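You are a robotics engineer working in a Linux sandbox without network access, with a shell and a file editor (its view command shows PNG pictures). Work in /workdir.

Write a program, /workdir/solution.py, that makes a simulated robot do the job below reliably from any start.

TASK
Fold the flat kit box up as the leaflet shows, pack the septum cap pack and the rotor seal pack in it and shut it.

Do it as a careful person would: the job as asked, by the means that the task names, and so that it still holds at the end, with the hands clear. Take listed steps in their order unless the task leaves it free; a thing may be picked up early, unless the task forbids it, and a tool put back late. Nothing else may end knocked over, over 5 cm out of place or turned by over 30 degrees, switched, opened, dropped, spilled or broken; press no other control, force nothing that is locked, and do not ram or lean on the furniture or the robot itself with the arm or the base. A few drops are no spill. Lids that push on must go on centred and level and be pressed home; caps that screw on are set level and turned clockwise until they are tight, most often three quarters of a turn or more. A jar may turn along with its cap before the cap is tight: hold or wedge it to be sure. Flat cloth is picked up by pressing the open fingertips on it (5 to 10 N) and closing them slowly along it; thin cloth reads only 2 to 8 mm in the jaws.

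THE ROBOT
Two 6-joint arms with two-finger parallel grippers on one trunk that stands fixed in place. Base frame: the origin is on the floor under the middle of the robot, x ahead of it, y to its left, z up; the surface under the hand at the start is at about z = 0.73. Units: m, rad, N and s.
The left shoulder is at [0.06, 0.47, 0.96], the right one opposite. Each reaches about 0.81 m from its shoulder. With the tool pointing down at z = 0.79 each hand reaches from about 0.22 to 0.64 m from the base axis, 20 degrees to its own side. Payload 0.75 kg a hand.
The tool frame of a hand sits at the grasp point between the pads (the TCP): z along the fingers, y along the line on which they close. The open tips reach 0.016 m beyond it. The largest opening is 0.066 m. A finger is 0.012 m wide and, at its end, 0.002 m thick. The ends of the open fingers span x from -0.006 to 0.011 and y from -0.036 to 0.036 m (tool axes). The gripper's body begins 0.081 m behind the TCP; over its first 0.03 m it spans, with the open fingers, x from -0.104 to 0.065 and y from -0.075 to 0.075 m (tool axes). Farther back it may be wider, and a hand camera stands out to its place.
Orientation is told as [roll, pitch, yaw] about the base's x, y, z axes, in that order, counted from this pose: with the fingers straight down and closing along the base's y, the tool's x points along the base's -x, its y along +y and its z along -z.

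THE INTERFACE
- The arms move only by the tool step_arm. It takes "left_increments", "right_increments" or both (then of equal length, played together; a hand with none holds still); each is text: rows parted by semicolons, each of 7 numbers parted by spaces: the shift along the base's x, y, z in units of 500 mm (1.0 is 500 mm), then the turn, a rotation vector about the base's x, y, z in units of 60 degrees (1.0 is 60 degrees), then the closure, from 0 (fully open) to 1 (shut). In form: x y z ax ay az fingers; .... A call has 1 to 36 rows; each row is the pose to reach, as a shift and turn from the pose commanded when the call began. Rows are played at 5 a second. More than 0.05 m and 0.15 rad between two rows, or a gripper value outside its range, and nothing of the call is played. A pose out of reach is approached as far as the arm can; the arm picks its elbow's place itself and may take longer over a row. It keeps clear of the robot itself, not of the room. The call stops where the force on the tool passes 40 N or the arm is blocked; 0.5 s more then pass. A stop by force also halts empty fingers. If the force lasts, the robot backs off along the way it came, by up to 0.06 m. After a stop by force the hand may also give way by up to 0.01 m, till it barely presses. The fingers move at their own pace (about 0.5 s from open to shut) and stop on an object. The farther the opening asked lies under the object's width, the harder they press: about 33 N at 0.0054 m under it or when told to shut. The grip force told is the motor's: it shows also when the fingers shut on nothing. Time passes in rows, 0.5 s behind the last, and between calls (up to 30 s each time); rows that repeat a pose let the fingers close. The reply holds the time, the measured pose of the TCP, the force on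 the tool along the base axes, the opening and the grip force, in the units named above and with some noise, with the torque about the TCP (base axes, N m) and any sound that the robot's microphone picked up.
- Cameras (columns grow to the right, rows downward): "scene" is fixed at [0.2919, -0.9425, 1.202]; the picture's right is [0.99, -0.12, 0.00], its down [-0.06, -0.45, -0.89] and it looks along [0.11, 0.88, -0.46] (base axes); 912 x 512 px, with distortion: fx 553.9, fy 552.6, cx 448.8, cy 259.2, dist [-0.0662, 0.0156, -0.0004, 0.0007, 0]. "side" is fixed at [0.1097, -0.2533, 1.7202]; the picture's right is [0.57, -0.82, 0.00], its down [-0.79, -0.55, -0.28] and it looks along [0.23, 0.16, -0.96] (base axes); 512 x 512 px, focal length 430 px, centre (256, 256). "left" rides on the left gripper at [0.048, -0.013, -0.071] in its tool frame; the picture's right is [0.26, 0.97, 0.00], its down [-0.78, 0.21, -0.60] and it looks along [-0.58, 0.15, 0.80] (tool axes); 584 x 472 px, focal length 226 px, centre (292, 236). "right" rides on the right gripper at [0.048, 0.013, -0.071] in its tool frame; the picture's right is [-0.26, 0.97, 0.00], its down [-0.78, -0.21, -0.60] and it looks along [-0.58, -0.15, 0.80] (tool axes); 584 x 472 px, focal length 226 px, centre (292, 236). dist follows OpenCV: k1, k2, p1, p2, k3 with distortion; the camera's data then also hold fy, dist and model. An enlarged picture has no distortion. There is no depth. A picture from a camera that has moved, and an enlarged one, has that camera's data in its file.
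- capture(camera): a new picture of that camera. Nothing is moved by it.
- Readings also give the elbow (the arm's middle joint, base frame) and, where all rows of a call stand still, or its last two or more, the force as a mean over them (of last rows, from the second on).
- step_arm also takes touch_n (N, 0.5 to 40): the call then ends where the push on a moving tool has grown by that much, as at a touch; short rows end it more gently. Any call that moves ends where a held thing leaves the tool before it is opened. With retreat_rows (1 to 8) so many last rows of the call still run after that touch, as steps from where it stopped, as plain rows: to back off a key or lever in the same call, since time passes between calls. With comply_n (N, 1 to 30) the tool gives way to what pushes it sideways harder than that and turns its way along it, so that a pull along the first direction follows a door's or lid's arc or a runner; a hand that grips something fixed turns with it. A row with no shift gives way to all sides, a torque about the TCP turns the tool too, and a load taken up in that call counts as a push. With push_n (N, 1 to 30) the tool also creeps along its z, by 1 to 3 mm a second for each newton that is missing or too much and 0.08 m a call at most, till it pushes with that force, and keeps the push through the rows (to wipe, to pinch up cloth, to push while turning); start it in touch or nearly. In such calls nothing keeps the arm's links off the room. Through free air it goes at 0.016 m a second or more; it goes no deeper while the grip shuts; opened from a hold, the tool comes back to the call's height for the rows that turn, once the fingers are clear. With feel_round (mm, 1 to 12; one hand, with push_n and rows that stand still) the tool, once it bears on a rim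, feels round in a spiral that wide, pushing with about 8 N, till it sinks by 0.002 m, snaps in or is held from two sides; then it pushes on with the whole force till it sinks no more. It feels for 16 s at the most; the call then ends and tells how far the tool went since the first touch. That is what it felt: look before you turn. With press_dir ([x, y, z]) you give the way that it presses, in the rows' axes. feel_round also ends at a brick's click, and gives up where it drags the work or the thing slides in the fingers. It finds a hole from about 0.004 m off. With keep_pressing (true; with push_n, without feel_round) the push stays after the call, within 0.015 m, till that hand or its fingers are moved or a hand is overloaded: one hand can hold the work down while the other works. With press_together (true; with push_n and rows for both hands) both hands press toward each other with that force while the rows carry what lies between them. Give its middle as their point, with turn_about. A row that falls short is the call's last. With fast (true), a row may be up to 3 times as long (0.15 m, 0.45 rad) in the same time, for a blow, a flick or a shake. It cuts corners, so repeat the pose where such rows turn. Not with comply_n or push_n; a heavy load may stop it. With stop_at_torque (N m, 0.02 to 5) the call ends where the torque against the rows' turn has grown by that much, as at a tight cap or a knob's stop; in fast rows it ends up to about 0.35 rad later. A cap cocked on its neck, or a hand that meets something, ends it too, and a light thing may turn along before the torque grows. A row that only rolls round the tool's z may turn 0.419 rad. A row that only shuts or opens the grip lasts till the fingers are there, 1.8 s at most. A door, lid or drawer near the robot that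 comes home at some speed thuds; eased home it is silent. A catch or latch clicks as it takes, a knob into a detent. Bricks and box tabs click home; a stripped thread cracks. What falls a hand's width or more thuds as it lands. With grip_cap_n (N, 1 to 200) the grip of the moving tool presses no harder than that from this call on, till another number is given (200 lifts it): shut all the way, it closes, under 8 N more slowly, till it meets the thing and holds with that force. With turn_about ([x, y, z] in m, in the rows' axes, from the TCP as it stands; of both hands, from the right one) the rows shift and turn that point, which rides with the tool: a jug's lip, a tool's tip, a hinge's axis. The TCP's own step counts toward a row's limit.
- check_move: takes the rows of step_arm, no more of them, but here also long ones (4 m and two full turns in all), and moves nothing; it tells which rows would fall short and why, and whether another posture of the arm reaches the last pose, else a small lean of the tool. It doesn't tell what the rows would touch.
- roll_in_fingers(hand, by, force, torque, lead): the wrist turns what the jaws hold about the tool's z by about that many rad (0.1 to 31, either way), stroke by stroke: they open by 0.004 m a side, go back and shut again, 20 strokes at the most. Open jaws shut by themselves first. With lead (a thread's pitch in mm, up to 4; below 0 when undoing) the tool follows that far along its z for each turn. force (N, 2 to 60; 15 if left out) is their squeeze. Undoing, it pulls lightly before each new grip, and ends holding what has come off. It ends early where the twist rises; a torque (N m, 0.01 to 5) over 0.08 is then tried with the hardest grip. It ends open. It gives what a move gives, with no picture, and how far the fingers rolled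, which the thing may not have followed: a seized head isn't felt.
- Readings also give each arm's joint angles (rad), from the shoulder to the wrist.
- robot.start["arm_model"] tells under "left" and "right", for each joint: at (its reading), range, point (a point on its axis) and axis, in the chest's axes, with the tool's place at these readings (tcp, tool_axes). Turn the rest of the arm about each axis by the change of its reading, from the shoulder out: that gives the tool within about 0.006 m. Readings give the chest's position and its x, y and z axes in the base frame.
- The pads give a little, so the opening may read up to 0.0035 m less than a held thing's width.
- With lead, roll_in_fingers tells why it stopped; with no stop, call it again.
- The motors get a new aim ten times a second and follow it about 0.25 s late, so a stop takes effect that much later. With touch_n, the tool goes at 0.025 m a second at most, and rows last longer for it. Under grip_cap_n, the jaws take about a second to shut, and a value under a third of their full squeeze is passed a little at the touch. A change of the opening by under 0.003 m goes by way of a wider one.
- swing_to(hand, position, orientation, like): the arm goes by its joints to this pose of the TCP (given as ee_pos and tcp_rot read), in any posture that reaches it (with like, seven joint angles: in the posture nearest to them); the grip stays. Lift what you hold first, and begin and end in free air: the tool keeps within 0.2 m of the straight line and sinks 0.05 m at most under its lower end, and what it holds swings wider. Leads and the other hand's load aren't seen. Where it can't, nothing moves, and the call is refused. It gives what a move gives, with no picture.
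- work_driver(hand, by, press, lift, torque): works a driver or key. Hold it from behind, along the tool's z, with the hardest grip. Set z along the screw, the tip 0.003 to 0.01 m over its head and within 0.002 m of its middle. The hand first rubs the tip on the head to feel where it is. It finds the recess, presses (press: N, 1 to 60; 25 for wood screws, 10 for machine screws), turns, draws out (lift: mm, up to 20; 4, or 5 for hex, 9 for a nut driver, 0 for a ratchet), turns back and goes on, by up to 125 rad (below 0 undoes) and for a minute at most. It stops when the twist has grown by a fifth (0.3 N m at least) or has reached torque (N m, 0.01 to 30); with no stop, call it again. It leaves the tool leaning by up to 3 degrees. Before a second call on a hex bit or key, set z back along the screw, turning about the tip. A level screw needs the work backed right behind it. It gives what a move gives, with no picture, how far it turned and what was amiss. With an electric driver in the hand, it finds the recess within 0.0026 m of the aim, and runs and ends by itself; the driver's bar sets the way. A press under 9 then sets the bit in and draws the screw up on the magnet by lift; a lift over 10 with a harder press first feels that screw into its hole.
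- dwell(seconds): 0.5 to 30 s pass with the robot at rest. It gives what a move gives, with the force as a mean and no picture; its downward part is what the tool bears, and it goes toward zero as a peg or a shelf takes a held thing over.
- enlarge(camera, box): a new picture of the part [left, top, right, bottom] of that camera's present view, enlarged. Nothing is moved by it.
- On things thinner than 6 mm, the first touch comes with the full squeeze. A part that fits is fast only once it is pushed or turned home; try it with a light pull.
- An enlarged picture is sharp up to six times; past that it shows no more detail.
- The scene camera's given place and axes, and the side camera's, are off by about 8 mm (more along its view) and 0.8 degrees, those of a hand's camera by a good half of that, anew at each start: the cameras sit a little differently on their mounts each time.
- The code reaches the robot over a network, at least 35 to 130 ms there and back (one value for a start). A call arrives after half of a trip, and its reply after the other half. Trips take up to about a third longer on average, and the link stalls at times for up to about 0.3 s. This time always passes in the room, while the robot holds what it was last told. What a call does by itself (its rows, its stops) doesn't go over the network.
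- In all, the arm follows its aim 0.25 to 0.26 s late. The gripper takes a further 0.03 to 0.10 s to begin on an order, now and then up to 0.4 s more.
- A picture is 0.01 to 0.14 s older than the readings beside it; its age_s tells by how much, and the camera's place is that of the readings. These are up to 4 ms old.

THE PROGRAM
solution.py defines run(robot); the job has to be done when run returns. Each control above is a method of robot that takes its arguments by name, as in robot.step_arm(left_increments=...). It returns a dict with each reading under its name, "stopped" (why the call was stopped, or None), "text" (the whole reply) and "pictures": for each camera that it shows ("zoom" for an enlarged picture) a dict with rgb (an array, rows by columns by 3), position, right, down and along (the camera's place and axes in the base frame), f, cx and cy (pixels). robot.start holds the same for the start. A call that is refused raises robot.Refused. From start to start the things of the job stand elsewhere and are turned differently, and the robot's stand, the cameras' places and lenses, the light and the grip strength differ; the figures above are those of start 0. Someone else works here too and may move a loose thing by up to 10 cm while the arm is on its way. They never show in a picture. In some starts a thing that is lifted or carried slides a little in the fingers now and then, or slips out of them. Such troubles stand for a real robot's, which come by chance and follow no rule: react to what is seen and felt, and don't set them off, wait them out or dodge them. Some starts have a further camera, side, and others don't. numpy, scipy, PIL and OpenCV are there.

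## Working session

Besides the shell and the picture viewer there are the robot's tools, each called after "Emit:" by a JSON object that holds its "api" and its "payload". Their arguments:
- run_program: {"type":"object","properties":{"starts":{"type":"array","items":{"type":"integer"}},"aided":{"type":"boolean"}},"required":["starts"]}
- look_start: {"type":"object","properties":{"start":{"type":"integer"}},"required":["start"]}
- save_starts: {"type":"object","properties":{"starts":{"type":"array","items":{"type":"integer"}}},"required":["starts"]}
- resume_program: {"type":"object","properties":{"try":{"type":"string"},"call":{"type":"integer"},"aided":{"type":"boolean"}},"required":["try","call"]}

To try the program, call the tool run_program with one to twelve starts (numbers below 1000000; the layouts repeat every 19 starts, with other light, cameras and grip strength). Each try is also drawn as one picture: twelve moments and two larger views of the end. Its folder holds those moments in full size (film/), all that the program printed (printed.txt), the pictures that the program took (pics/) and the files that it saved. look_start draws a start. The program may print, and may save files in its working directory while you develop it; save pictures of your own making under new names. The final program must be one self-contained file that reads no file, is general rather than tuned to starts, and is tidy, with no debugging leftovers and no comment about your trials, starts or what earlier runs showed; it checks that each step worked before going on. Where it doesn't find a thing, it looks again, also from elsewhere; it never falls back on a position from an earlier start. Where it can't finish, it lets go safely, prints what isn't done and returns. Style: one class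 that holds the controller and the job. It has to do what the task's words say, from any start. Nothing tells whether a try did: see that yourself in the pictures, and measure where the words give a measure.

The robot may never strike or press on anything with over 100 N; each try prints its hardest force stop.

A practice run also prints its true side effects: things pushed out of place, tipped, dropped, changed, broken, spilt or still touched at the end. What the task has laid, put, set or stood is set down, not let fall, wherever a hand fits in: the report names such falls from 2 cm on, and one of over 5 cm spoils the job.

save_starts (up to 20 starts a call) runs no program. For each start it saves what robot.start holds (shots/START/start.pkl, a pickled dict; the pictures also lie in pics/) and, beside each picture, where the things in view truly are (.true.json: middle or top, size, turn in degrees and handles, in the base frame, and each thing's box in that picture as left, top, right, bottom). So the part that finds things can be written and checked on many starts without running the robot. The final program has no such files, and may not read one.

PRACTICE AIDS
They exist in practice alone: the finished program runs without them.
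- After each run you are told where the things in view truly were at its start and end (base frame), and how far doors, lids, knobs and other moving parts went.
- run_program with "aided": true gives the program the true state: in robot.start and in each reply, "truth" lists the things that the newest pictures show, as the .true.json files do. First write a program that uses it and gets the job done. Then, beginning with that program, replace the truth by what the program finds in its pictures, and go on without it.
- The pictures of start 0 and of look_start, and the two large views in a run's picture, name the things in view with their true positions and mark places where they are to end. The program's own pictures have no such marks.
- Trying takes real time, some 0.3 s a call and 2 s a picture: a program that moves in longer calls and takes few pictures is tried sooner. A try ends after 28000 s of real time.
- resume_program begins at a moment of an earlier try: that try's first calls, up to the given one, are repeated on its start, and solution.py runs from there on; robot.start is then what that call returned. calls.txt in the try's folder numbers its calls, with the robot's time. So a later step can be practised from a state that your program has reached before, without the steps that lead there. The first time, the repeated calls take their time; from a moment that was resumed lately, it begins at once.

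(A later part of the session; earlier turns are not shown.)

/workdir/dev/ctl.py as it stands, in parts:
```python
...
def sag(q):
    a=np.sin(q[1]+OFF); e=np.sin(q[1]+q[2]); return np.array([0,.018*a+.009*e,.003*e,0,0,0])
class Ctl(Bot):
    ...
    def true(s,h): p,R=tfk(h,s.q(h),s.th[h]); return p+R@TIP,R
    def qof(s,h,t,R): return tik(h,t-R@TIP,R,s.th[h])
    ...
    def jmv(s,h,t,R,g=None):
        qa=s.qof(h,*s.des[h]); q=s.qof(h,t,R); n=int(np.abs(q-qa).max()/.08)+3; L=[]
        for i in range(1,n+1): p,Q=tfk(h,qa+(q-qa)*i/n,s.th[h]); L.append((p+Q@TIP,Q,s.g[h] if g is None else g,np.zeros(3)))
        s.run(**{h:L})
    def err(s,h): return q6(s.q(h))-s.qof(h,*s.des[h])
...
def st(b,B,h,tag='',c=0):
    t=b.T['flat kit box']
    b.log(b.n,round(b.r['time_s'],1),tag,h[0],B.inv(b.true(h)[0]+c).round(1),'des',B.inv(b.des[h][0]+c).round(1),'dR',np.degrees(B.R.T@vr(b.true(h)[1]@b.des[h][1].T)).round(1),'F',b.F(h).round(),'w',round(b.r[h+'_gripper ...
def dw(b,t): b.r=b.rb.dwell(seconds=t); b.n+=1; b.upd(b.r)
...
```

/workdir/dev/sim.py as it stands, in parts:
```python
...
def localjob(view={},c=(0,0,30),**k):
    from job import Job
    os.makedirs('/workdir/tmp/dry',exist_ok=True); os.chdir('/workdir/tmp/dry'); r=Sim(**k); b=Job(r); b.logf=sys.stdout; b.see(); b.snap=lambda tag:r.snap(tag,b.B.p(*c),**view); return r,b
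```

```bash
cd /workdir; cat dev/sim.py dev/job.py dev/t1.py dev/t2.py
```

```text
# rough local physics model with the robot's interface (no pictures)
import sys,os,runpy,mujoco; sys.path.insert(0,'/workdir/dev')
from ctl import *
from scipy.spatial import ConvexHull
S=lambda v:' '.join(f'{x:.6g}' for x in np.ravel(v))
FING=[(x,y,0) for x in(-3.5,8.5) for y in(0,1.5)]+[(x,y,62) for x in(-22,27) for y in(0,24)]+[(x,y,72) for x in(-25,30) for y in(0,24)]+[(x,y,90) for x in(-12,16) for y in(0,22)]
HAND={'rail':((-25,25),(-70,70),(88,125)),'cam':((32,65),(-28,28),(85,110)),'d405':((-108,-58),(-23,23),(113,160)),'neck':((-60,30),(-30,30),(125,216))}
LEN={'front':163,'top':157,'inner':157,'back':162,'lid':154,'flap':143,'side':136,'fear':43,'bear':43,'wing':119}
KH=.045/np.radians(15)/136
def build(pose,ang0={},packs=None,mu=.35):
    A='';W=''
    def panel(n):
        nonlocal A
        par,p,d,poly=PAN[n]; P=np.array(poly,float)
        if n=='inner': P=P[np.abs(P[:,1]-176)>.1]
        V=np.array([(*q,z) for q in P for z in(0,3)])/1000
        A+=f'<mesh name="{n}" vertex="{S(V)}"/>'; s=f'<geom name="{n}" type="mesh" mesh="{n}" density="170" friction="{mu}"/>'
        if par: k=KH*LEN[n.strip("+-")]; s=f'<joint name="{n}" pos="{S([p[0]/1000,p[1]/1000,.0015])}" axis="{d[1]} {-d[0]} 0" stiffness="{k}" damping="{k*.03}" armature="2e-5" range="-1 3.1"/>'+s
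        else: s='<freejoint name="box"/>'+s
        for c in PAN:
            if PAN[c][0]==n: s+=panel(c)
        return f'<body name="{n}"'+(f' pos="{pose[0]} {pose[1]} .73" euler="0 0 {pose[2]}"' if not par else '')+f'>{s}</body>'
    W+=panel('base'); E='';U=''
    for i,(sz,p) in enumerate(zip(((.045,.024,.012),(.039,.021,.011)),packs or((.56,.2,0),(.56,.12,0)))):
        W+=f'<body name="pack{i}" pos="{p[0]} {p[1]} {.73+sz[2]}" euler="0 0 {p[2]}"><freejoint/><geom name="pack{i}" type="box" size="{S(sz)}" mass=".04" friction=".5"/></body>'
    for sy in(1,-1): A+=f'<mesh name="f{sy}" vertex="{S([(x/1e3,sy*y/1e3,.016-h/1e3) for x,y,h in FING])}"/>'
    for h in SH:
        g=SG[h]; J=lambda i,ax:f'<joint name="{h}{i}" axis="{ax}" frictionloss="{BAND[i]*KJ[i]*1.1}" damping="{KJ[i]*.06}" armature="{KJ[i]*.0008}" solreffriction=".004 1" solimpfriction=".9995 .9999 .001"/>'
        I=lambda m:f'<inertial pos="0 0 .05" mass="{m}" diaginertia=".002 .002 .002"/>'
        H=''.join(f'<geom name="{h}_{n}" type="box" pos="{S([np.mean(x)/1e3,np.mean(y)/1e3,.016-np.mean(z)/1e3])}" size="{S([np.ptp(v)/2e3 for v in(x,y,z)])}" mass=".02"/>' for n,(x,y,z) in HAND.items())
        for sy in(1,-1): H+=f'<body name="{h}f{sy}" gravcomp="1"><joint name="{h}f{sy}" type="slide" axis="0 {sy} 0" range="0 .0335" damping="60" armature=".3"/><geom name="{h}_f{sy}" type="mesh" mesh="f{sy}" mass=".03" friction="1"/></body>'
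        b=lambda p:f'<body gravcomp="1" pos="{S(p)}">'
        W+=b(SH[h])+J(0,f'0 0 {g}')+J(1,'0 1 0')+I(.8)+b([.06,0,.3])+J(2,'0 1 0')+I(.5)+f'<geom name="{h}_fore" type="capsule" size=".028" fromto="0 0 0 0 0 .29" contype="2" conaffinity="2"/>'+b([0,0,LF])+J(3,f'0 0 {g}')+J(4,'0 1 0')+J(5,f'0 0 {g}')+I(.3)+f'<body name="{h}" gravcomp="1" pos="0 0 {LW}">{H}</body></body></body></body>'
        E+=f'<joint joint1="{h}f1" joint2="{h}f-1" solref=".004 1"/>'
        U+=''.join(f'<position joint="{h}{i}" kp="{KJ[i]}"/>' for i in range(6))+f'<position joint="{h}f1" kp="12000" forcerange="-50 50"/>'
    X=''.join(f'<exclude body1="{h}f1" body2="{h}f-1"/>' for h in SH)
    return mujoco.MjModel.from_xml_string(f'''<mujoco><compiler angle="radian"/><option timestep=".001" cone="elliptic" impratio="10" integrator="implicitfast"/><default><geom solref=".004 1" solimp=".97 .99 .001"/></default><asset>{A}</asset>
<worldbody><geom name="table" type="box" pos=".6 0 .68" size=".4 1 .05" friction="{mu}"/><geom name="platform" type="box" pos="0 0 .79" size=".18 .7 .04"/>{W}</worldbody><contact>{X}</contact><equality>{E}</equality><actuator>{U}</actuator></mujoco>''')
class Sim:
    class Refused(Exception): pass
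    def __init__(s,pose=(.36,-.02,0),rest={},packs=None,mu=.35,err=None):
        s.m=build(pose,packs=packs,mu=mu); s.d=mujoco.MjData(s.m); m,d=s.m,s.d; s.N=[n for n in PAN if n!='base']; s.ia=np.array([m.joint(n).qposadr[0] for n in s.N])
        s.rest=np.radians([rest.get(n,0.) for n in s.N]); d.qpos[s.ia]=s.rest; s.ja={h:m.joint(h+'0').qposadr[0] for h in SH}; s.cmd={}; s.frames=[]; s.calls=0; s.latch=False
        s.err={h:np.zeros(6) for h in SH}; s.aim=np.zeros(14); s.touch={}; s.cap_n={}
        for i,h in enumerate(SH):
            p=np.array([.33,-.3*SG[h],.95]); q=ik(h,p,R0); d.qpos[s.ja[h]:s.ja[h]+6]=q; s.aim[i*7:i*7+6]=q-sag(q); s.cmd[h]=fk(h,q-sag(q)); d.ctrl[i*7:i*7+6]=q
        s.f=s.aim.copy(); s.run(.3); s.start=s.out()
    def run(s,T,goal=None):
        m,d=s.m,s.d; n=round(T/.01); a0=s.aim.copy(); goal=a0 if goal is None else goal
        for k in range(n):
            s.aim=a0+(goal-a0)*(k+1)/n; s.aim[[6,13]]=goal[[6,13]]; s.f+=(s.aim-s.f)*.08; c=s.f.copy()
            for i,h in enumerate(SH): c[i*7:i*7+6]+=sag(c[i*7:i*7+6])+s.err[h]
            d.ctrl[:]=c; a=d.qpos[s.ia]; s.rest+=.02*(np.maximum(0,.6*(a-.21)-s.rest)+.5*np.minimum(0,a+.38-s.rest)); m.qpos_spring[s.ia]=s.rest
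            i=[s.N.index(n) for n in('front','top','inner')]
            if not s.latch and np.abs(np.degrees(a[i])-90).max()<25 and abs(np.degrees(a[i]).sum()-270)<6 and abs(np.degrees(a[i[0]])-90)<6: s.latch=True; print('latch',d.time)
            if s.latch:
                m.qpos_spring[s.ia[i]]=np.pi/2
                for n_ in('front','top','inner'): m.jnt_stiffness[m.joint(n_).id]=5; m.dof_damping[m.joint(n_).dofadr[0]]=.1
            mujoco.mj_step(m,d,10)
            if k%5==0:
                f=np.zeros(6)
                for j in range(d.ncon):
                    g=sorted(m.geom(int(x)).name for x in d.contact.geom[j]); hs=[x for x in g if '_' in x]
                    if hs and(len(hs)==2 or any(x[-2:] not in('f1','-1') for x in hs) or 'platform' in g): mujoco.mj_contactForce(m,d,j,f); key=(s.calls+1,*g); s.touch[key]=max(s.touch.get(key,0),f[0])
    def force(s,h):
        F=np.zeros(3); f=np.zeros(6); m,d=s.m,s.d
        for j in range(d.ncon):
            for sg,g in zip((-1,1),d.contact.geom[j]):
                if m.geom(int(g)).name.startswith(h+'_'): mujoco.mj_contactForce(m,d,j,f); F+=sg*d.contact.frame[j].reshape(3,3).T@f[:3]
        return F
    def out(s,**k):
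        m,d=s.m,s.d; r=dict(time_s=d.time,stopped=None,text='',**k)
        for i,h in enumerate(SH):
            q=d.qpos[s.ja[h]:s.ja[h]+6]-s.err[h]; p,R=fk(h,q); r.update({h+'_ee_pos':list(p),h+'_tcp_rot':list(R2rpy(R)),h+'_joint angles':list(np.insert(q,2,0)),h+'_contact_force':list(s.force(h)),h+'_gripper_width':2*d.qpos[s.ja[h]+6],h+'_grip_force':abs(d.actuator_force[i*7+6])/2})
        R=d.body('base').xmat.reshape(3,3); o=d.body('base').xpos
        T=[dict(name='flat kit box',centre=list(o+R[:,2]*.0015),yaw=np.degrees(np.arctan2(R[1,0],R[0,0]))+180,tilt=round(np.degrees(np.arccos(min(1,R[2,2])))))]
        for n,a in zip(s.N,d.qpos[s.ia]): T.append(dict(name='flat kit box '+TRUE[n],now=np.degrees(a),pivot=list(d.joint(n).xanchor)))
        for i,n in enumerate(('septum cap pack','rotor seal pack')): Q=d.body(f'pack{i}').xmat; T.append(dict(name=n,centre=list(d.body(f'pack{i}').xpos),yaw=np.degrees(np.arctan2(Q[3],Q[0]))))
        r['truth']=T; return r
    def step_arm(s,**k):
        A={h:np.array([[float(x) for x in r.split()] for r in k[h+'_increments'].split(';')]) for h in SH if h+'_increments' in k}; c0=dict(s.cmd)
        for j in range(len(next(iter(A.values())))):
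            goal=s.aim.copy()
            for i,h in enumerate(SH):
                if h in A:
                    a=A[h][j]; s.cmd[h]=(c0[h][0]+a[:3]*.5,rv(a[3:6]*np.pi/3)@c0[h][1]); q=ik(h,*s.cmd[h]); assert q is not None and margin(h,*s.cmd[h])>0,('unreachable',h,q)
                    goal[i*7:i*7+6]=q; goal[i*7+6]=.033*(1-a[6])-(.002 if a[6]>.99 else 0)
            s.run(.2,goal)
        s.run(.5); s.calls+=1; return s.out()
    def dwell(s,seconds): s.run(min(seconds,2)); s.calls+=1; return s.out()
    def capture(s,camera): s.calls+=1; return s.out(pictures={camera:None})
    def render(s,c,az=-60,el=35,dist=.6,half=.17,W=380,H=300):
        m,d=s.m,s.d; e=np.array([cosd(el)*cosd(az),cosd(el)*sind(az),sind(el)]); r=unit(np.cross([0,0,1],e)); u=np.cross(e,r); o=np.asarray(c,float)+e*dist
        x,y=np.meshgrid(np.linspace(-1,1,W)*half,np.linspace(1,-1,H)*half*H/W); V=x[...,None]*r+y[...,None]*u-e*dist; V/=np.linalg.norm(V,axis=2)[...,None]
        g=np.zeros(W*H,np.int32); D=np.zeros(W*H); Nn=np.zeros(W*H*3); grp=np.array([1,1,1,0,0,0],np.uint8); m.geom_group[m.geom('platform').id]=4
        mujoco.mj_multiRay(m,d,o,V.ravel(),grp,1,-1,g,D,Nn,W*H,10)
        col=np.array([(110,110,190) if n.startswith('left') else (190,120,110) if n.startswith('right') else (90,140,90) if n=='table' else (220,220,220) if 'pack' in n else (90,200,250) if 'ear' in n else (140,200,215) if 'wing' in n or n in('flap','top') else (120,180,230) for n in(m.geom(i).name for i in range(m.ngeom))]+[(255,255,255)],float)
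        im=(col[g]*(.55+.45*np.abs(Nn.reshape(-1,3)@unit([.3,-.5,.8])))[:,None]).reshape(H,W,3); g=g.reshape(H,W); im[(g!=np.roll(g,1,0))|(g!=np.roll(g,1,1))]*=.5
        return im.astype(np.uint8)
    def snap(s,tag,c,**k):
        im=s.render(c,**k); cv2.putText(im,str(tag),(4,14),0,.5,(0,0,0),1); s.frames.append(im)
    def finish(s,cols=4):
        for k,v in s.touch.items():
            if v>0: print('TOUCH',k,round(v,1))
        F=s.frames
        if F: F=F+[F[0]*0]*(-len(F)%cols); cv2.imwrite('/workdir/tmp/a.png',np.vstack([np.hstack(F[i:i+cols]) for i in range(0,len(F),cols)]))
def local(**k):
    os.makedirs('/workdir/tmp/dry',exist_ok=True); os.chdir('/workdir/tmp/dry'); r=Sim(**k); b=Ctl(r); b.logf=sys.stdout; return r,b
def localjob(view={},c=(0,0,30),**k):
    from job import Job
    os.makedirs('/workdir/tmp/dry',exist_ok=True); os.chdir('/workdir/tmp/dry'); r=Sim(**k); b=Job(r); b.logf=sys.stdout; b.see(); b.snap=lambda tag:r.snap(tag,b.B.p(*c),**view); return r,b
from ctl import *
OTHER={'left':'right','right':'left'}
class Job(Ctl):
    snap=lambda s,*a,**k:None
    def see(s):
        if not hasattr(s.rb,'snap'): s.cap('side')
        s.B=TB(s,False); s.A=ang(s)
    def st(s,h,tag=''): st(s,s.B,h,tag)
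    def P(s,h,x,y,z,az=0,wd=0,f=0,rho=0,lean=0,cmd=None,flip=False,**k):
        """pad of finger f (+1: the one toward az, -1, 0: middle) at (x,y), its lowest point at z; rho raises finger +1; lean: tip away from own shoulder"""
        d=np.array([cosd(az),sind(az),0]); e=np.array([-d[1],d[0],0]); out=s.B.R.T@np.array([.6,SG[h]*.8,0]); e*=np.sign(e@out)
        yv=d*cosd(rho)+[0,0,sind(rho)]; zv=(d*sind(rho)-[0,0,cosd(rho)])*cosd(lean)+e*sind(lean)
        R=tool(zv,yv)
        if (R[:,0]@e>0)!=flip: R=tool(zv,-yv)
        p=np.array([x,y,z+6*abs(R[2,0])])-f*yv*wd/2
        return dict(t=s.B.p(*p),R=s.B.R@R,g=G(wd if cmd is None else cmd),**k)
    def do(s,h,*legs): s.run(**{h:s.path(h,*legs)})
    def up(s,h,z=90):
        t=s.des[h][0].copy(); t[2]=max(t[2],.73+z/1000); s.do(h,dict(F=[0,0,0]),dict(t=t))
    def to(s,h,k,z=90):
        s.up(h,z); t=k['t'].copy(); t[2]=max(t[2],.73+z/1000); s.jmv(h,t,k['R'],k['g']); s.do(h,dict(k,t=k['t']+[0,0,.006],v=.1)); s.trim(h)
    def park(s,h): s.up(h); s.jmv(h,np.array([.33,-.3*SG[h],.93]),R0)
    def hold(s,h,x,y,z=3,F=14,**k):
        k={'wd':66,'lean':35,**k}; s.to(h,s.P(h,x,y,z+3,**k)); s.do(h,s.P(h,x,y,z,v=.03,**k),dict(F=[0,0,-F]))
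    def flap(s,h,az,at,along,**o):
        """pose maker for a flap whose hinge lies at distance `at` toward az"""
        d=np.array([cosd(az),sind(az)]); c=d*at+np.abs(d[::-1])*along
        return lambda u,z,**k:s.P(h,*(c+d*u),z,az=az,**{**o,**k})
    def lift(s,h,Q,W,top=50):
        s.to(h,Q(W-63,7,f=-1,wd=66,rho=-3.5))
        s.do(h,Q(W-63,3.5,f=-1,wd=66,rho=-3.5,v=.03,F=[0,0,-10])); c=66
        for rho,w in((-3,60),(-2,56.8),(-1,53.6),(0,50.4)):
            s.do(h,Q(W-w-3,3,f=-1,wd=w+3,rho=rho,cmd=c),dict(g=G(w))); c=w
        def pa(a,cmd):
            u=W-54; e=np.array([W*cosd(a)+sind(a)-u,W*sind(a)-1.5*cosd(a)-1.5])
            return Q(u,3+sind(a),f=-1,rho=np.degrees(np.arctan2(e[1],e[0])),wd=np.linalg.norm(e),cmd=cmd,w=.4)
        s.do(h,pa(15,50.4),pa(25,50.4),pa(35,47.2),pa(top,47.2)); s.st(h,'lifted'); s.snap('lifted')
        s.do(h,pa(30,47.2),dict(F=[0,0,0]),dict(Q(W-58,8,f=-1,wd=66,rho=12),n=3)); s.up(h,60)
    def sweep(s,h,Q,W,a0,top,**k):
        r=W-9; z0=max(4,min(W*sind(a0)-12,r*sind(a0)))
        s.to(h,Q(W*cosd(a0)+6,z0,f=1,wd=66)); L=[Q(W*cosd(a0)+6,z0,f=1,wd=66,v=.05)]; ov=W*sind(a0)+1.5-z0
        for a in[*np.arange(a0,top-5,12),top]:
            if a<90: u=W*cosd(a)+1.5*sind(a)-3*cosd(a); z=1.5+W*sind(a)-ov
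            else: rr=min(r,W-ov+(a-90)*.3); u=rr*cosd(a)+1.5*sind(a); z=1.5+rr*sind(a)-1.5*cosd(a)
            L.append(Q(u,z,f=1,wd=66,v=.06))
        s.do(h,*L,dict(n=8)); s.st(h,'over'); s.snap('over')
        s.do(h,*[Q(r*cosd(a)+3*sind(a),4+r*sind(a),f=1,wd=66,v=.08) for a in np.arange(top-15,50,-15)]); s.up(h)
    def side(s,sg):
        az=90-90*sg; n='side'+'+-'[sg<0]; s.see()
        s.lift('right',s.flap('right',az,81.5,-30,lean=20 if sg>0 else 0),47.8); s.see(); s.park('right')
        s.hold('left',0,50); s.see()
        s.sweep('right',s.flap('right',az,81.5,-35,lean=35),47.8,s.A[n],136); s.park('left'); s.see(); s.st('right',n)
    def ear(s,sg,fy):
        h='left' if fy>0 else 'right'; s.see(); a=s.A['side'+'+-'[sg<0]]
        Q=lambda u,v,z=18,**k:s.P(h,sg*(81.5+u),fy*(68.2+v),z,az=90-90*sg,**{'f':-1,'wd':66,'lean':30,'v':.06,**k})
        s.to(h,Q(48*cosd(a)+21,34)); s.do(h,Q(48*cosd(a)+21,34),Q(0,38),Q(-22,32)); s.snap('a'); s.do(h,Q(-36,12),Q(-38,-10)); s.snap('b');s.do(h,Q(-32,-28)); s.snap('c')
        s.do(h,Q(-20,-32,wd=40),Q(-10,-32,wd=20),Q(0,-32,wd=0,f=0),dict(n=8)); s.st(h,'pinched'); s.snap('d')
        s.do(h,dict(Q(-35,-25),n=3),Q(-38,0,z=25),Q(-38,15,z=50)); s.up(h); s.st(h,'ear')
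from sim import *
r,b=localjob(dict(az=-10,el=30,half=.22))
b.side(1); b.side(-1)
r.finish()
import sim,sys
from sim import *
for M in(.045,.025,.012):
    sim.KH=M/np.radians(15)/136
    r,b=local(pose=(.404,-.076,np.radians(16)),rest={'side-':32}); B=TB(b,False); h='right'; s=-1
    def pad(x,z,y=-20,**k): return dict(t=B.p(s*(x-33),y,z),R=B.tool([0,sind(15),-cosd(15)],[1,0,0]),g=0,**k)
    RL=B.tool([0,-sind(35),-cosd(35)],[-1,0,0]); b.jmv('left',B.p(10,50,40),RL,g=0); b.mv('left',B.p(10,50,6),v=.05); b.mv('left',F=[0,0,-14]); B=TB(b,False)
    k=pad(122,70); b.jmv(h,k['t'],k['R'],g=0)
    def arc(a,r=40): return pad(81.5+r*cosd(a)+1.5*sind(a),1.5+r*sind(a)-1.5*cosd(a)+3,v=.06)
    b.run(right=b.path(h,pad(122,70),pad(122,22)))
    for top,t in((120,0),(150,0)):
        b.run(right=b.path(h,*[arc(a) for a in [*range(45,top,15),top]])); st(b,B,h,top)
        b.run(right=b.path(h,*[arc(a) for a in range(top-15,44,-15)])); st(b,B,h,'back')
```

View /workdir/start0/pics/000_scene.png

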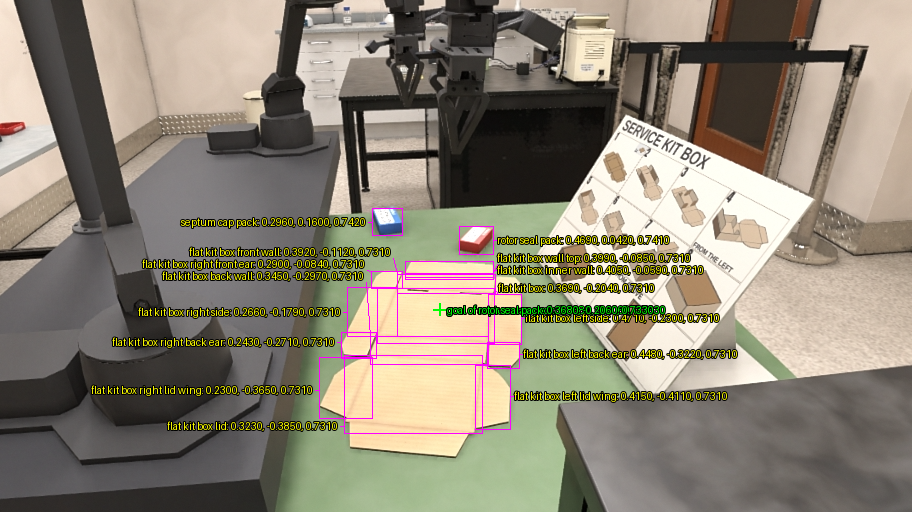

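```bash
cd /workdir; ls tmp; ls runs/023_start4 runs/023_start4/pics runs/002_start0/pics; cat runs/023_start4/log.txt; cat solution.py; cat dev/mont.py dev/dry.py; python -c "
import json;d=json.load(open('shots/4/pics/000_side.true.json'));[print(t) for t in d['things']]"
```

```text
a.png
b.png
cal.pkl
dry
runs/002_start0/pics:
000_left.json
000_left.png
000_right.json
000_right.png
000_scene.json
000_scene.png
000_side.json
000_side.png
001_zoom.json
001_zoom.png
002_zoom.json
002_zoom.png
003_zoom.json
003_zoom.png
004_zoom.json
004_zoom.png
005_zoom.json
005_zoom.png
006_zoom.json
006_zoom.png

runs/023_start4:
calls.txt
film
film.png
log.txt
marks.pkl
pics
printed.txt
solution.py

runs/023_start4/pics:
090_zoom.json
090_zoom.png
091_side.json
091_side.png
102_scene.json
102_scene.png
103_zoom.json
103_zoom.png
106_zoom.json
106_zoom.png
110_zoom.json
110_zoom.png
115_zoom.json
115_zoom.png
73 133.6 held r [-103.3  -26.9   33. ] des [-105.   -31.1   28.1] dR [ 0.2 -0.6  0.3] F [-1. -0.  3.] w 7.0 19 side-=59 [0. 0. 1.] 0
time_s: 133.6
left_ee_pos: [0.3238, 0.2972, 0.9645]
left_tcp_rot: [-0.049, -0.005, -0.021]
left_contact_force: [0.5, -0.6, 0.4]
left_mean force: [1.2, -0.81, -0.59]
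left_torque: [-0.01, -0.03, 0.03]
left_gripper_width: 0.0
left_grip_force: 22.7
left_joint angles: [0.555, -0.108, 0.0, 2.021, 0.042, 1.199, 0.518]
left_elbow: [0.0842, 0.4564, 1.2664]
right_ee_pos: [0.3153, -0.1397, 0.7795]
right_tcp_rot: [-0.003, 0.0, -1.25]
right_contact_force: [-1.1, -0.2, 2.6]
right_mean force: [-1.51, -0.97, 2.67]
right_torque: [0.09, -0.14, -0.02]
right_gripper_width: 0.007
right_grip_force: 18.9
right_joint angles: [0.913, 0.531, 0.0, 1.812, 0.003, 0.801, 2.159]
right_elbow: [0.1858, -0.3104, 1.1897]
chest position: [0.0, -0.0, 0.9599]
chest axes: [[1.0, 0.0, 0.0001], [0.0, 1.0, 0.0], [-0.0001, 0.0, 1.0]]
74 134.8 open r [-88.1 -28.6  31.1] des [-90. -30.  30.] dR [ 0.2 -0.3  0.2] F [-8. -8.  2.] w 65.9 0 side-=32 [5. 0. 2.] 0
75 135.7 rel r [-98.9 -29.6  69.5] des [-100.  -30.   70.] dR [-0.2  0.1  0.3] F [ 8.  8. -6.] w 65.9 0 side-=32 [5. 0. 2.] 0
78 143.6  l [11.9 52.2  6.2] des [10. 50.  6.] dR [ 0.4  0.  -0.2] F [ 10. -11.  12.] w 65.3 0 side-=32 [-2.  3.  1.] 0
79 145.2 out r [-90.4 -20.4  24.3] des [-89. -20.  22.] dR [ 0.  -0.4  0. ] F [3. 2. 4.] w 65.9 0 side-=32 [0. 0. 1.] 0
80 147.1 120 r [-31.3 -16.9  41.9] des [-29.8 -20.   39.9] dR [-0.3  0.1  0.5] F [-11. -10.   4.] w 66.0 0 side-=115 [0. 0. 1.] 0
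83 148.8 back r [-78.  -19.6  30. ] des [-77.8 -20.   31.7] dR [-0.1 -0.1  0.2] F [ 9.  9. -7.] w 65.9 0 side-=57 [0. 0. 1.] 0
MARK 83 
84 150.9 150 r [-16.6 -17.   31.4] des [-14.6 -20.   25.8] dR [-0.1  0.2  0.8] F [-14. -12.   9.] w 66.0 1 side-=138 fear-=-6 bear-=-6 [0. 1. 1.] 0
86 152.9 back r [-78.5 -20.1  30.1] des [-77.8 -20.   31.7] dR [-0.4 -0.  -0.1] F [ 9.  8. -6.] w 65.9 0 side-=70 [0. 1. 1.] 0
MARK 86 
  stopped: stopped in row 10 (right hand): the force on the tool passed its limit at 40 N (the readings are from after the stop); the commanded pose is now the measured one
87 155.8 175 r [-10.4 -16.7  25.9] des [-10.4 -16.7  25.9] dR [0. 0. 0.] F [5. 3. 4.] w 66.0 0 side-=148 fear-=-34 bear-=-34 [2. 2. 1.] 0
89 158.0 back r [-68.6 -17.3  45.2] des [-72.7 -20.   36.4] dR [ 0.2 -1.1 -0. ] F [10. 10. -5.] w 65.9 0 side-=78 fear-=-13 bear-=-13 [2. 2. 1.] 0
MARK 89 
90 160.5 175 r [ -3.6 -15.3  21.7] des [ -8.8 -20.    9.5] dR [ 0.3 -1.6  0.2] F [-9. -8.  4.] w 65.9 0 side-=78 fear-=-13 bear-=-13 [2. 2. 1.] 0
93 193.3 back r [-64.4 -18.2  45.3] des [-72.7 -20.   36.4] dR [ 0.2 -1.2 -0.4] F [10. 10. -4.] w 65.8 0 side-=65 fear-=-10 bear-=-11 [0. 1. 2.] 0
MARK 93 
94 223.8 30s r [-66.1 -16.9  47.6] des [-72.7 -20.   36.4] dR [ 0.4 -1.5  0. ] F [ 2.  2. -2.] w 66.0 0 side-=64 fear-=-9 bear-=-10 [0. 1. 2.] 0
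MARK 94 
import sys; sys.path.insert(0,'/workdir/dev')
from ctl import *
def run(robot):
    b=Ctl(robot,('022_start4',71)); b.cap('side'); B=TB(b,False); h='right'; s=-1
    dw(b,30); st(b,B,h,'held'); b.log(b.r['text'])
    def pad(x,z,y=-20,**k): return dict(t=B.p(s*(x-33),y,z),R=B.tool([0,sind(15),-cosd(15)],[1,0,0]),g=0,**k)
    b.mv(h,B.p(-90,-30,30),g=0,n=3); st(b,B,h,'open'); b.mv(h,B.p(-100,-30,70)); st(b,B,h,'rel'); B=TB(b,False)
    RL=B.tool([0,-sind(35),-cosd(35)],[-1,0,0]); b.jmv('left',B.p(10,50,40),RL,g=0); b.mv('left',B.p(10,50,6),v=.05); b.mv('left',F=[0,0,-14]); st(b,B,'left'); B=TB(b,False)
    def arc(a,r=40): return pad(81.5+r*cosd(a)+1.5*sind(a),1.5+r*sind(a)-1.5*cosd(a)+3,v=.06)
    b.run(right=b.path(h,pad(122,70),pad(122,22))); st(b,B,h,'out')
    for top,t in((120,0),(150,0),(175,0),(175,30)):
        b.run(right=b.path(h,*[arc(a) for a in [*range(45,top,15),top]])); st(b,B,h,top)
        if t: dw(b,t)
        b.look('scene',B.p(-40,0,15),.15)
        b.run(right=b.path(h,*[arc(a) for a in range(top-15,44,-15)])); st(b,B,h,'back'); b.mark()
    dw(b,30); st(b,B,h,'30s')
    b.mark()
import sys,glob,cv2,numpy as np
# usage: mont.py run pattern cols height [from to]
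run=sorted(glob.glob('/workdir/runs/'+sys.argv[1]+'*'))[-1] if sys.argv[1]!='last' else sorted(glob.glob('/workdir/runs/*'))[-1]
fs=sorted(f for p in sys.argv[2].split(',') for f in glob.glob(run+'/'+(p if '/' in p else 'pics/*'+p+'*')+'.png'))
cols=int(sys.argv[3]);H=int(sys.argv[4])
if len(sys.argv)>5: fs=eval('fs['+sys.argv[5]+']')
ims=[]
for f in fs:
    im=cv2.imread(f); im=cv2.resize(im,(round(im.shape[1]*H/im.shape[0]),H),interpolation=cv2.INTER_AREA)
    cv2.putText(im,f.split('/')[-1][:-4],(4,16),0,.55,(0,0,255),2); ims.append(im)
rows=[np.hstack(ims[i:i+cols]) for i in range(0,len(ims),cols)];W=max(r.shape[1] for r in rows)
cv2.imwrite('/workdir/tmp/a.png',np.vstack([np.pad(r,((0,0),(0,W-r.shape[1]),(0,0))) for r in rows])); print(run,len(fs))
# kinematic dry run of solution.py: python dev/dry.py START [RUN MARK]
import sys,os,runpy; sys.path.insert(0,'/workdir/dev')
from ctl import *
class Mock:
    class Refused(Exception): pass
    def __init__(s,n,state=None):
        s.start=pickle.load(open(f'/workdir/shots/{n%19}/start.pkl','rb')); s.pics=s.start['pictures']; s.T={}
        for c in('side','scene','left','right'):
            for t in json.load(open(f'/workdir/shots/{n%19}/pics/000_{c}.true.json'))['things']: s.T[t['name']]=t
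        s.start['truth']=list(s.T.values()); s.r={k:v for k,v in s.start.items() if k!='pictures'}; s.calls=0
        s.cmd={h:(np.array(s.r[h+'_ee_pos']),rpy2R(s.r[h+'_tcp_rot'])) for h in('left','right')}
        if state:
            M=pickle.load(open(f'/workdir/runs/{state[0]}/marks.pkl','rb'))[int(state[1])]; s.r['truth']=list(M['T'].values())
            for h in s.cmd: s.set(h,*M['cmd'][h],M['g'][h])
            s.start=dict(s.r)
    def set(s,h,p,R,g=None):
        q=ik(h,p,R)
        if q is None or margin(h,p,R)<0: print('DRY: unreachable',h,p,q); return
        s.cmd[h]=(p,R); q=q+sag(q); p,R=fk(h,q); s.r[h+'_ee_pos']=list(p); s.r[h+'_tcp_rot']=list(R2rpy(R)); s.r[h+'_joint angles']=list(np.insert(q,2,0))
        if g is not None: s.r[h+'_gripper_width']=.066*(1-g)
    def out(s,dt=.7,**k): s.calls+=1; s.r['time_s']+=dt; return dict(s.r,stopped=None,text='',**k)
    def step_arm(s,**k):
        for h in s.cmd:
            if h+'_increments' in k:
                A=np.array([[float(x) for x in r.split()] for r in k[h+'_increments'].split(';')]); assert len(A)<=36 and (A[:,6]>=0).all() and (A[:,6]<=1).all(); p,R=s.cmd[h]
                for a in A: s.set(h,p+a[:3]*.5,rv(a[3:6]*np.pi/3)@R,a[6])
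        return s.out(.6+.2*len(A))
    def swing_to(s,hand,position,orientation,like=None): s.set(hand,np.array(position),rpy2R(orientation)); return s.out(3)
    def dwell(s,seconds): return s.out(seconds)
    def capture(s,camera): return s.out(.1,pictures={camera:s.pics[camera]})
    def enlarge(s,camera,box): return s.out(.1,pictures={'zoom':s.pics[camera]})
if __name__=='__main__':
    m=Mock(int(sys.argv[1]),sys.argv[2:4]); os.makedirs('/workdir/tmp/dry',exist_ok=True); os.chdir('/workdir/tmp/dry'); open('log.txt','w'); t=m.r['time_s']
    runpy.run_path('/workdir/solution.py')['run'](m); print('dry ok: calls',m.calls,'time',round(m.r['time_s']-t))
{'name': 'flat kit box', 'centre': [0.373, -0.091, 0.731], 'size': [0.163, 0.143, 0.003], 'yaw': -164.0, 'tilt': 0, 'foot_top_z': [0.73, 0.733], 'box': [201, 236, 279, 295]}
{'name': 'septum cap pack', 'centre': [0.349, 0.176, 0.742], 'size': [0.09, 0.048, 0.024], 'yaw': -64.0, 'tilt': 0, 'foot_top_z': [0.73, 0.754], 'box': [270, 141, 290, 179]}
{'name': 'flat kit box inside', 'top': [0.374, -0.093, 0.733], 'size': [0.136, 0.106], 'yaw': -164.0}
{'name': 'rotor seal pack', 'centre': [0.469, 0.15, 0.741], 'size': [0.078, 0.042, 0.022], 'yaw': 113.0, 'tilt': 0, 'foot_top_z': [0.73, 0.752], 'box': [310, 173, 329, 206]}
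{'name': 'flat kit box right side', 'centre': [0.272, -0.121, 0.731], 'moves': 'turns', 'axis': [-0.28, 0.96, 0.0], 'pivot': [0.295, -0.114, 0.731], 'now': -0.0, 'shut_open': [90.0, 0.0], 'box': [183, 228, 212, 282]}
{'name': 'flat kit box front wall', 'centre': [0.346, 0.001, 0.731], 'moves': 'turns', 'axis': [0.96, 0.28, 0.0], 'pivot': [0.353, -0.023, 0.731], 'now': -0.0, 'shut_open': [90.0, 0.0], 'box': [238, 211, 283, 237]}
{'name': 'flat kit box back wall', 'centre': [0.4, -0.183, 0.731], 'moves': 'turns', 'axis': [-0.96, -0.28, 0.0], 'pivot': [0.393, -0.16, 0.731], 'now': -0.0, 'shut_open': [90.0, 0.0], 'box': [198, 283, 268, 315]}
{'name': 'flat kit box right front ear', 'centre': [0.245, -0.027, 0.731], 'handles': [[0.242, -0.004, 0.731]], 'moves': 'turns', 'axis': [0.96, 0.28, 0.0], 'pivot': [0.252, -0.056, 0.731], 'now': -0.0, 'shut_open': [90.0, 0.0]}
{'name': 'flat kit box right back ear', 'centre': [0.298, -0.212, 0.731], 'handles': [[0.308, -0.231, 0.731]], 'moves': 'turns', 'axis': [-0.96, -0.28, 0.0], 'pivot': [0.29, -0.187, 0.731], 'now': 0.0, 'shut_open': [90.0, 0.0], 'box': [180, 278, 201, 304]}
{'name': 'flat kit box wall top', 'centre': [0.339, 0.027, 0.731], 'moves': 'turns', 'axis': [0.96, 0.28, 0.0], 'pivot': [0.34, 0.023, 0.731], 'now': -0.0, 'shut_open': [90.0, 0.0], 'box': [243, 209, 282, 218]}
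{'name': 'flat kit box left side', 'centre': [0.475, -0.062, 0.731], 'moves': 'turns', 'axis': [0.28, -0.96, 0.0], 'pivot': [0.451, -0.069, 0.731], 'now': -0.0, 'shut_open': [90.0, 0.0], 'box': [269, 238, 298, 297]}
{'name': 'flat kit box inner wall', 'centre': [0.331, 0.053, 0.731], 'handles': [[0.327, 0.068, 0.731]], 'moves': 'turns', 'axis': [0.96, 0.28, 0.0], 'pivot': [0.338, 0.03, 0.731], 'now': 0.0, 'shut_open': [90.0, 0.0], 'box': [229, 188, 283, 215]}
{'name': 'flat kit box left front ear', 'centre': [0.447, 0.032, 0.731], 'handles': [[0.432, 0.051, 0.731]], 'moves': 'turns', 'axis': [0.96, 0.28, 0.0], 'pivot': [0.456, 0.004, 0.731], 'now': -0.0, 'shut_open': [90.0, 0.0], 'box': [280, 215, 300, 241]}
{'name': 'flat kit box left back ear', 'centre': [0.501, -0.153, 0.731], 'handles': [[0.497, -0.176, 0.731]], 'moves': 'turns', 'axis': [-0.96, -0.28, 0.0], 'pivot': [0.494, -0.127, 0.731], 'now': 0.0, 'shut_open': [90.0, 0.0], 'box': [266, 294, 288, 319]}
{'name': 'flat kit box lid', 'centre': [0.425, -0.27, 0.731], 'moves': 'turns', 'axis': [-0.96, -0.28, 0.0], 'pivot': [0.407, -0.206, 0.731], 'now': 0.0, 'shut_open': [90.0, 0.0], 'box': [188, 303, 263, 370]}
{'name': 'flat kit box right lid wing', 'centre': [0.335, -0.3, 0.731], 'handles': [[0.324, -0.314, 0.731]], 'moves': 'turns', 'axis': [-0.28, 0.96, 0.0], 'pivot': [0.351, -0.292, 0.731], 'now': 0.0, 'shut_open': [90.0, 0.0], 'box': [174, 305, 199, 355]}
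```

```bash
cd /workdir; python dev/mont.py 002 zoom 3 420
```

```text
/workdir/runs/002_start0 6
```

View /workdir/tmp/a.png

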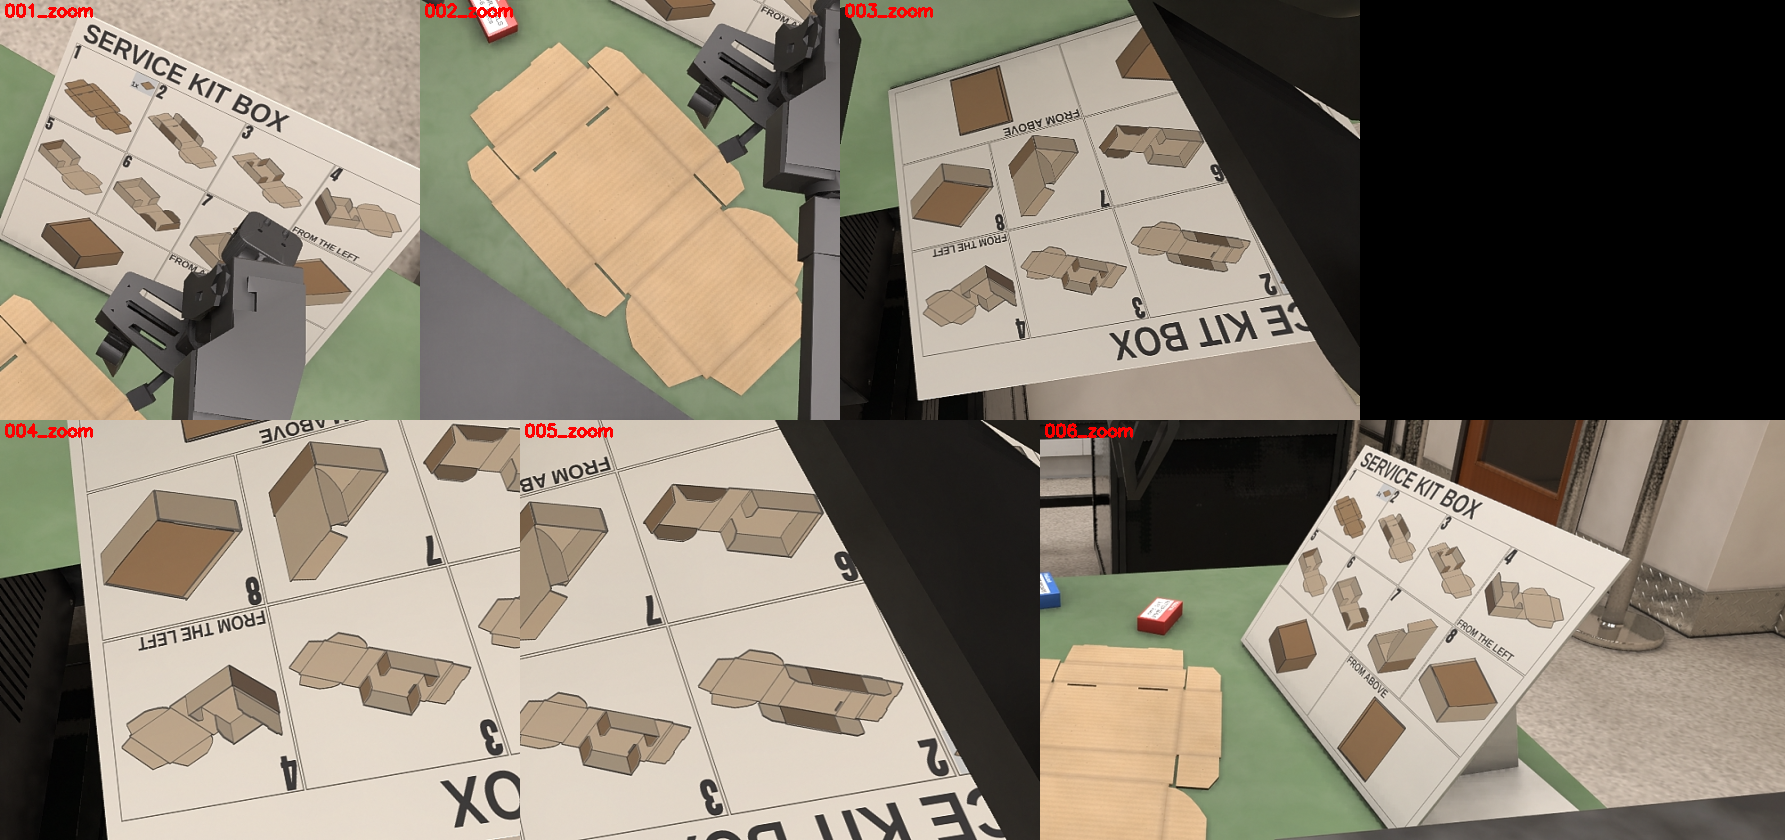

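```bash
cd /workdir/dev; cat > t3.py <<'E'
from sim import *
r,b=localjob(pose=(.375,-.1,0))
h='right'
for z in(60,20,60,20):
    k=b.P(h,-100,-30,z,az=180,wd=66); b.jmv(h,k['t'],k['R'],0); b.st(h); print(b.err(h)*1000, sag(b.qof(h,*b.des[h]))*1000)
dw(b,2); print(b.err(h)*1000)
E
python t3.py; cat /workdir/runs/022_start4/log.txt | cut -c1-200; cat /workdir/runs/022_start4/solution.py
```

```text
1 4.2  r [-98.8 -30.1  64.5] des [-100.  -30.   60.] dR [0.5 0.3 0.1] F [0. 0. 0.] w 66.0 0  [0. 0. 2.] 0
[ -7.5729 -11.2286   0.1086  12.4702   5.9751 -16.8144] [ 0.     17.3619  2.23    0.      0.      0.    ]
2 5.5  r [-98.4 -29.2  25.1] des [-100.  -30.   20.] dR [ 0.6  0.2 -0. ] F [0. 0. 0.] w 66.0 0  [0. 0. 2.] 0
[ -7.4266 -12.4942  -0.0781  13.9504   5.2474 -17.179 ] [ 0.     17.9986  2.0092  0.      0.      0.    ]
3 6.8  r [-99.  -29.9  63.4] des [-100.  -30.   60.] dR [0.5 0.4 0. ] F [0. 0. 0.] w 66.0 0  [0. 0. 2.] 0
[ -7.4261  -8.2571  -0.3183  13.9554   4.1748 -17.1814] [ 0.     17.3619  2.23    0.      0.      0.    ]
4 8.1  r [-98.4 -29.2  25.1] des [-100.  -30.   20.] dR [ 0.6  0.2 -0. ] F [0. 0. 0.] w 66.0 0  [0. 0. 2.] 0
[ -7.4257 -12.4959  -0.0781  13.9603   5.2484 -17.1847] [ 0.     17.9986  2.0092  0.      0.      0.    ]
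[ -7.4245 -12.1621  -0.0195  13.9692   4.8387 -17.1902]
[50, 50] 0.05 1.0
[48] 0.048 0.8999999999999915
[48] 0.048 0.7999999999999972
[46] 0.0458 1.3000000000000114
[46, 46, 46] 0.0458 1.0999999999999943
[42.8] 0.0428 1.2999999999999972
[44] 0.0437 1.2000000000000028
[44] 0.0437 0.7999999999999972
[43, 42, 41, 40, 39, 38] 0.0387 2.1000000000000085
[38] 0.0387 0.7999999999999972
51 83.5 down r [-101.8  -33.     1.5] des [-98.9 -30.    1.5] dR [-0.6  0.5  0.1] F [-5. -6. 25.] w 66.1 0  [-0.  0.  1.] 0
53 85.0 -3 r [-102.6  -32.     1.5] des [-97.8 -30.    1.4] dR [-0.6  0.6  0.8] F [-5. -7. 17.] w 62.1 6  [-2. -0.  1.] 0
55 86.5 -2 r [-101.5  -31.8    1.6] des [-99.4 -30.    2. ] dR [-0.4  0.4  0.3] F [-4. -6. 15.] w 59.9 8 side-=1 [-2. -0.  1.] 0
57 88.0 -1 r [-101.5  -31.7    2. ] des [-101.   -30.     2.5] dR [-0.4  0.1  0.4] F [-0. -0. 15.] w 59.5 17 side-=2 [-2.  1.  1.] 0
59 90.0 0 r [-103.3  -31.6    2.6] des [-102.6  -30.     3. ] dR [-0.5  0.2  0.4] F [-0. -1. 17.] w 53.6 8 side-=4 [-1.  1.  1.] 0
60 91.5 25 r [-101.2  -31.1   11.1] des [-100.1  -30.    12.1] dR [-1.  -0.9  0.8] F [-11. -11.  19.] w 52.1 4 side-=24 [0. 1. 1.] 0
61 92.5 35 r [-98.9 -31.   14.1] des [-98.1 -30.   15.9] dR [-1.2 -1.1  1.7] F [-13. -11.  20.] w 50.2 10 side-=33 [0. 1. 1.] 0
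62 93.8 45 r [-96.7 -31.   17.5] des [-95.5 -30.   19.3] dR [-1.4 -1.6  2.4] F [-14. -10.  21.] w 49.3 8 side-=43 [1. 2. 1.] 0
63 95.4 50 r [-94.7 -30.5  19. ] des [-94.  -30.   20.8] dR [-1.4 -1.7  2.8] F [-10.  -6.  20.] w 48.1 6 side-=47 [1. 2. 1.] 0
MARK 65 
67 98.0 rel r [-101.   -28.4   13.4] des [-98.9 -30.   12.9] dR [-0.3  0.   0.2] F [ 6. 10. -6.] w 65.8 0 front=1 side-=21 [10.  3.  2.] 0
MARK 67 
68 98.7 low r [-94.9 -28.4   5.7] des [-95. -30.   4.] dR [ 0.  -0.3  0.1] F [3. 2. 4.] w 65.8 0 front=1 side-=21 [0. 0. 2.] 0
70 101.4 pinch r [-78.6 -26.3  35.3] des [-81.5 -30.   28.1] dR [ 0.5 -0.7  0.2] F [1. 1. 7.] w 2.3 10 side-=88 [4. 2. 1.] 0
MARK 71 
72 102.2 90 r [-79.1 -27.   34.9] des [-81.5 -30.   28.1] dR [ 0.3 -0.6  0.3] F [1. 1. 7.] w 2.3 10 side-=88 [4. 2. 1.] 0
73 103.8 rel r [-81.9 -29.5  28.4] des [-82.4 -30.   28.1] dR [-0. -0.  0.] F [ 8.  9. -5.] w 46.7 0 side-=46 [13.  0.  2.] 0
75 106.5 105 r [-66.4 -29.9  38.6] des [-74.6 -30.   27.2] dR [ 0.7 -1.5 -0.5] F [-6. -9. 15.] w 5.9 29 side-=72 [29. -0.  1.] 0
76 108.5 rel r [-83.8 -28.7  27.8] des [-82.4 -30.   28.1] dR [ 0.1 -0.1 -0. ] F [ 8.  9. -6.] w 46.0 0 side-=46 [29. -0.  1.] 0
78 111.8 120 r [-57.5 -29.1  41.3] des [-68.2 -30.   24.5] dR [ 0.7 -1.8 -0.7] F [-5. -8. 18.] w 5.7 29 side-=87 [28. -0.  1.] 0
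79 113.9 rel r [-79.1 -29.6  26.7] des [-79.2 -30.   28. ] dR [-0.3 -0.2  0.1] F [ 9.  9. -6.] w 45.9 0 side-=47 [28. -0.  1.] 0
81 117.8 135 r [-48.1 -28.4  40.2] des [-62.7 -30.   20.3] dR [ 1.3 -3.  -1.1] F [-2. -4. 20.] w 6.4 29 side-=100 [28.  1.  1.] 0
82 120.0 rel r [-73.2 -28.5  24.4] des [-72.4 -30.   26.5] dR [-0.2 -0.   0.4] F [ 9. 11. -6.] w 46.1 0 side-=51 [28.  1.  1.] 0
85 144.4 20s r [-62.3 -29.4  37.3] des [-72.4 -30.   26.5] dR [ 0.8 -1.9 -0.6] F [ 1. -0.  0.] w 45.8 0 side-=51 [29. -0.  1.] 0
87 175.0 50s r [-62.8 -29.5  36.3] des [-72.4 -30.   26.5] dR [ 0.6 -1.8 -0.4] F [-1.  0.  0.] w 45.8 0 side-=51 [29. -0.  1.] 0
MARK 87 
import sys; sys.path.insert(0,'/workdir/dev')
from ctl import *
def run(robot):
    b=Ctl(robot,('012_start4',37)); b.cap('side'); B=TB(b); h='right'; s=-1
    def pose(x,z,rho,wd,cmd=None,**k):
        y=np.array([s*cosd(rho),0,sind(rho)]); R=B.tool([s*sind(rho),0,-cosd(rho)],y*s)
        return dict(t=B.p(*(np.array([s*x,-30,z])+y*wd/2)),R=R,g=G(cmd or wd),**k)
    k=pose(66,40,-3,66); b.jmv(h,k['t'],k['R'],g=0)
    for W in([50,50],[48],[48],[46],[46,46,46],[42.8],[44],[44],[43,42,41,40,39,38],[38]):
        t=b.r['time_s']; b.run(right=[(*b.des[h],G(w),np.zeros(3)) for w in W]); b.log(W,b.r['right_gripper_width'],b.r['time_s']-t)
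    b.mv(h,**pose(66,10,-3.5,66,v=.05)); b.trim(h)
    b.mv(h,**pose(66,3.5,-3.5,66,v=.03,F=[0,0,-10])); st(b,B,h,'down')
    for rho,w in((-3,60),(-2,56.8),(-1,53.6),(0,50.4)):
        b.mv(h,**pose(129.3-w-3,3,rho,w+3,cmd=66*(1-b.g[h]))); b.mv(h,g=G(w)); st(b,B,h,rho)
    def pa(a,cmd,**k):
        xi=75
        e=np.array([81.5+47.8*cosd(a)+sind(a)-xi,1.5+47.8*sind(a)-1.5*cosd(a)-3]); return pose(xi,3+max(0,sind(a)*1.),np.degrees(np.arctan2(e[1],e[0])),np.linalg.norm(e),cmd,**k)
    for A,c in(((15,25),50.4),((35,),47.2),((45,),47.2),((50,),47.2)):
        b.run(right=b.path(h,*[pa(a,c,w=.4) for a in A])); st(b,B,h,A[-1])
    b.look('scene',B.p(-100,0,15),.1); b.mark()
    b.mv(h,**pa(30,47.2,w=.5)); b.mv(h,**pose(66,10,5,66,F=[0,0,0])); st(b,B,h,'rel')
    b.mark()
    B=TB(b,False); a0=ang(b)['side-']
    if a0<20: return
    b.mv(h,**pose(62,4,0,66)); st(b,B,h,'low')
    L=[]
    ov=47.8*sind(a0)-4
    for a in np.linspace(a0,90,6):
        xe=81.5+47.8*cosd(a)+1.5*sind(a); z=max(4,1.5+47.8*sind(a)-ov-1-(a-a0)*.1); xi=81.5+(z-1.5)*cosd(a)/sind(a)-1.5/sind(a)
        L.append(pose(xi,z,0,xe-xi,max(xe-xi-4,.01),n=1))
    b.run(right=b.path(h,*L)); b.mv(h,g=1,n=2); st(b,B,h,'pinch');b.look('scene',B.p(-100,0,15),.1); b.mark()
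    if ang(b)['side-']<70: return
    r=z-1.5
    def rot(a,g=1,dr=0): rho=a-90; return dict(t=B.p(s*(81.5+(r+dr)*cosd(a)),-30,1.5+(r+dr)*sind(a)),R=B.tool([s*sind(rho),0,-cosd(rho)],[cosd(rho),0,s*sind(rho)]),g=g)
    for top in(90,105,120,135):
        b.run(right=b.path(h,*[rot(a) for a in range(90,top+1,15)])); st(b,B,h,top)
        b.run(right=b.path(h,rot(max(top-25,88)),dict(g=.3,n=3))); st(b,B,h,'rel')
        b.mv(h,g=1,n=4)
    b.mv(h,g=.3,n=3); dw(b,20); st(b,B,h,'20s');b.look('scene',B.p(-100,0,15),.1);dw(b,30); st(b,B,h,'50s')
    b.mark()
```

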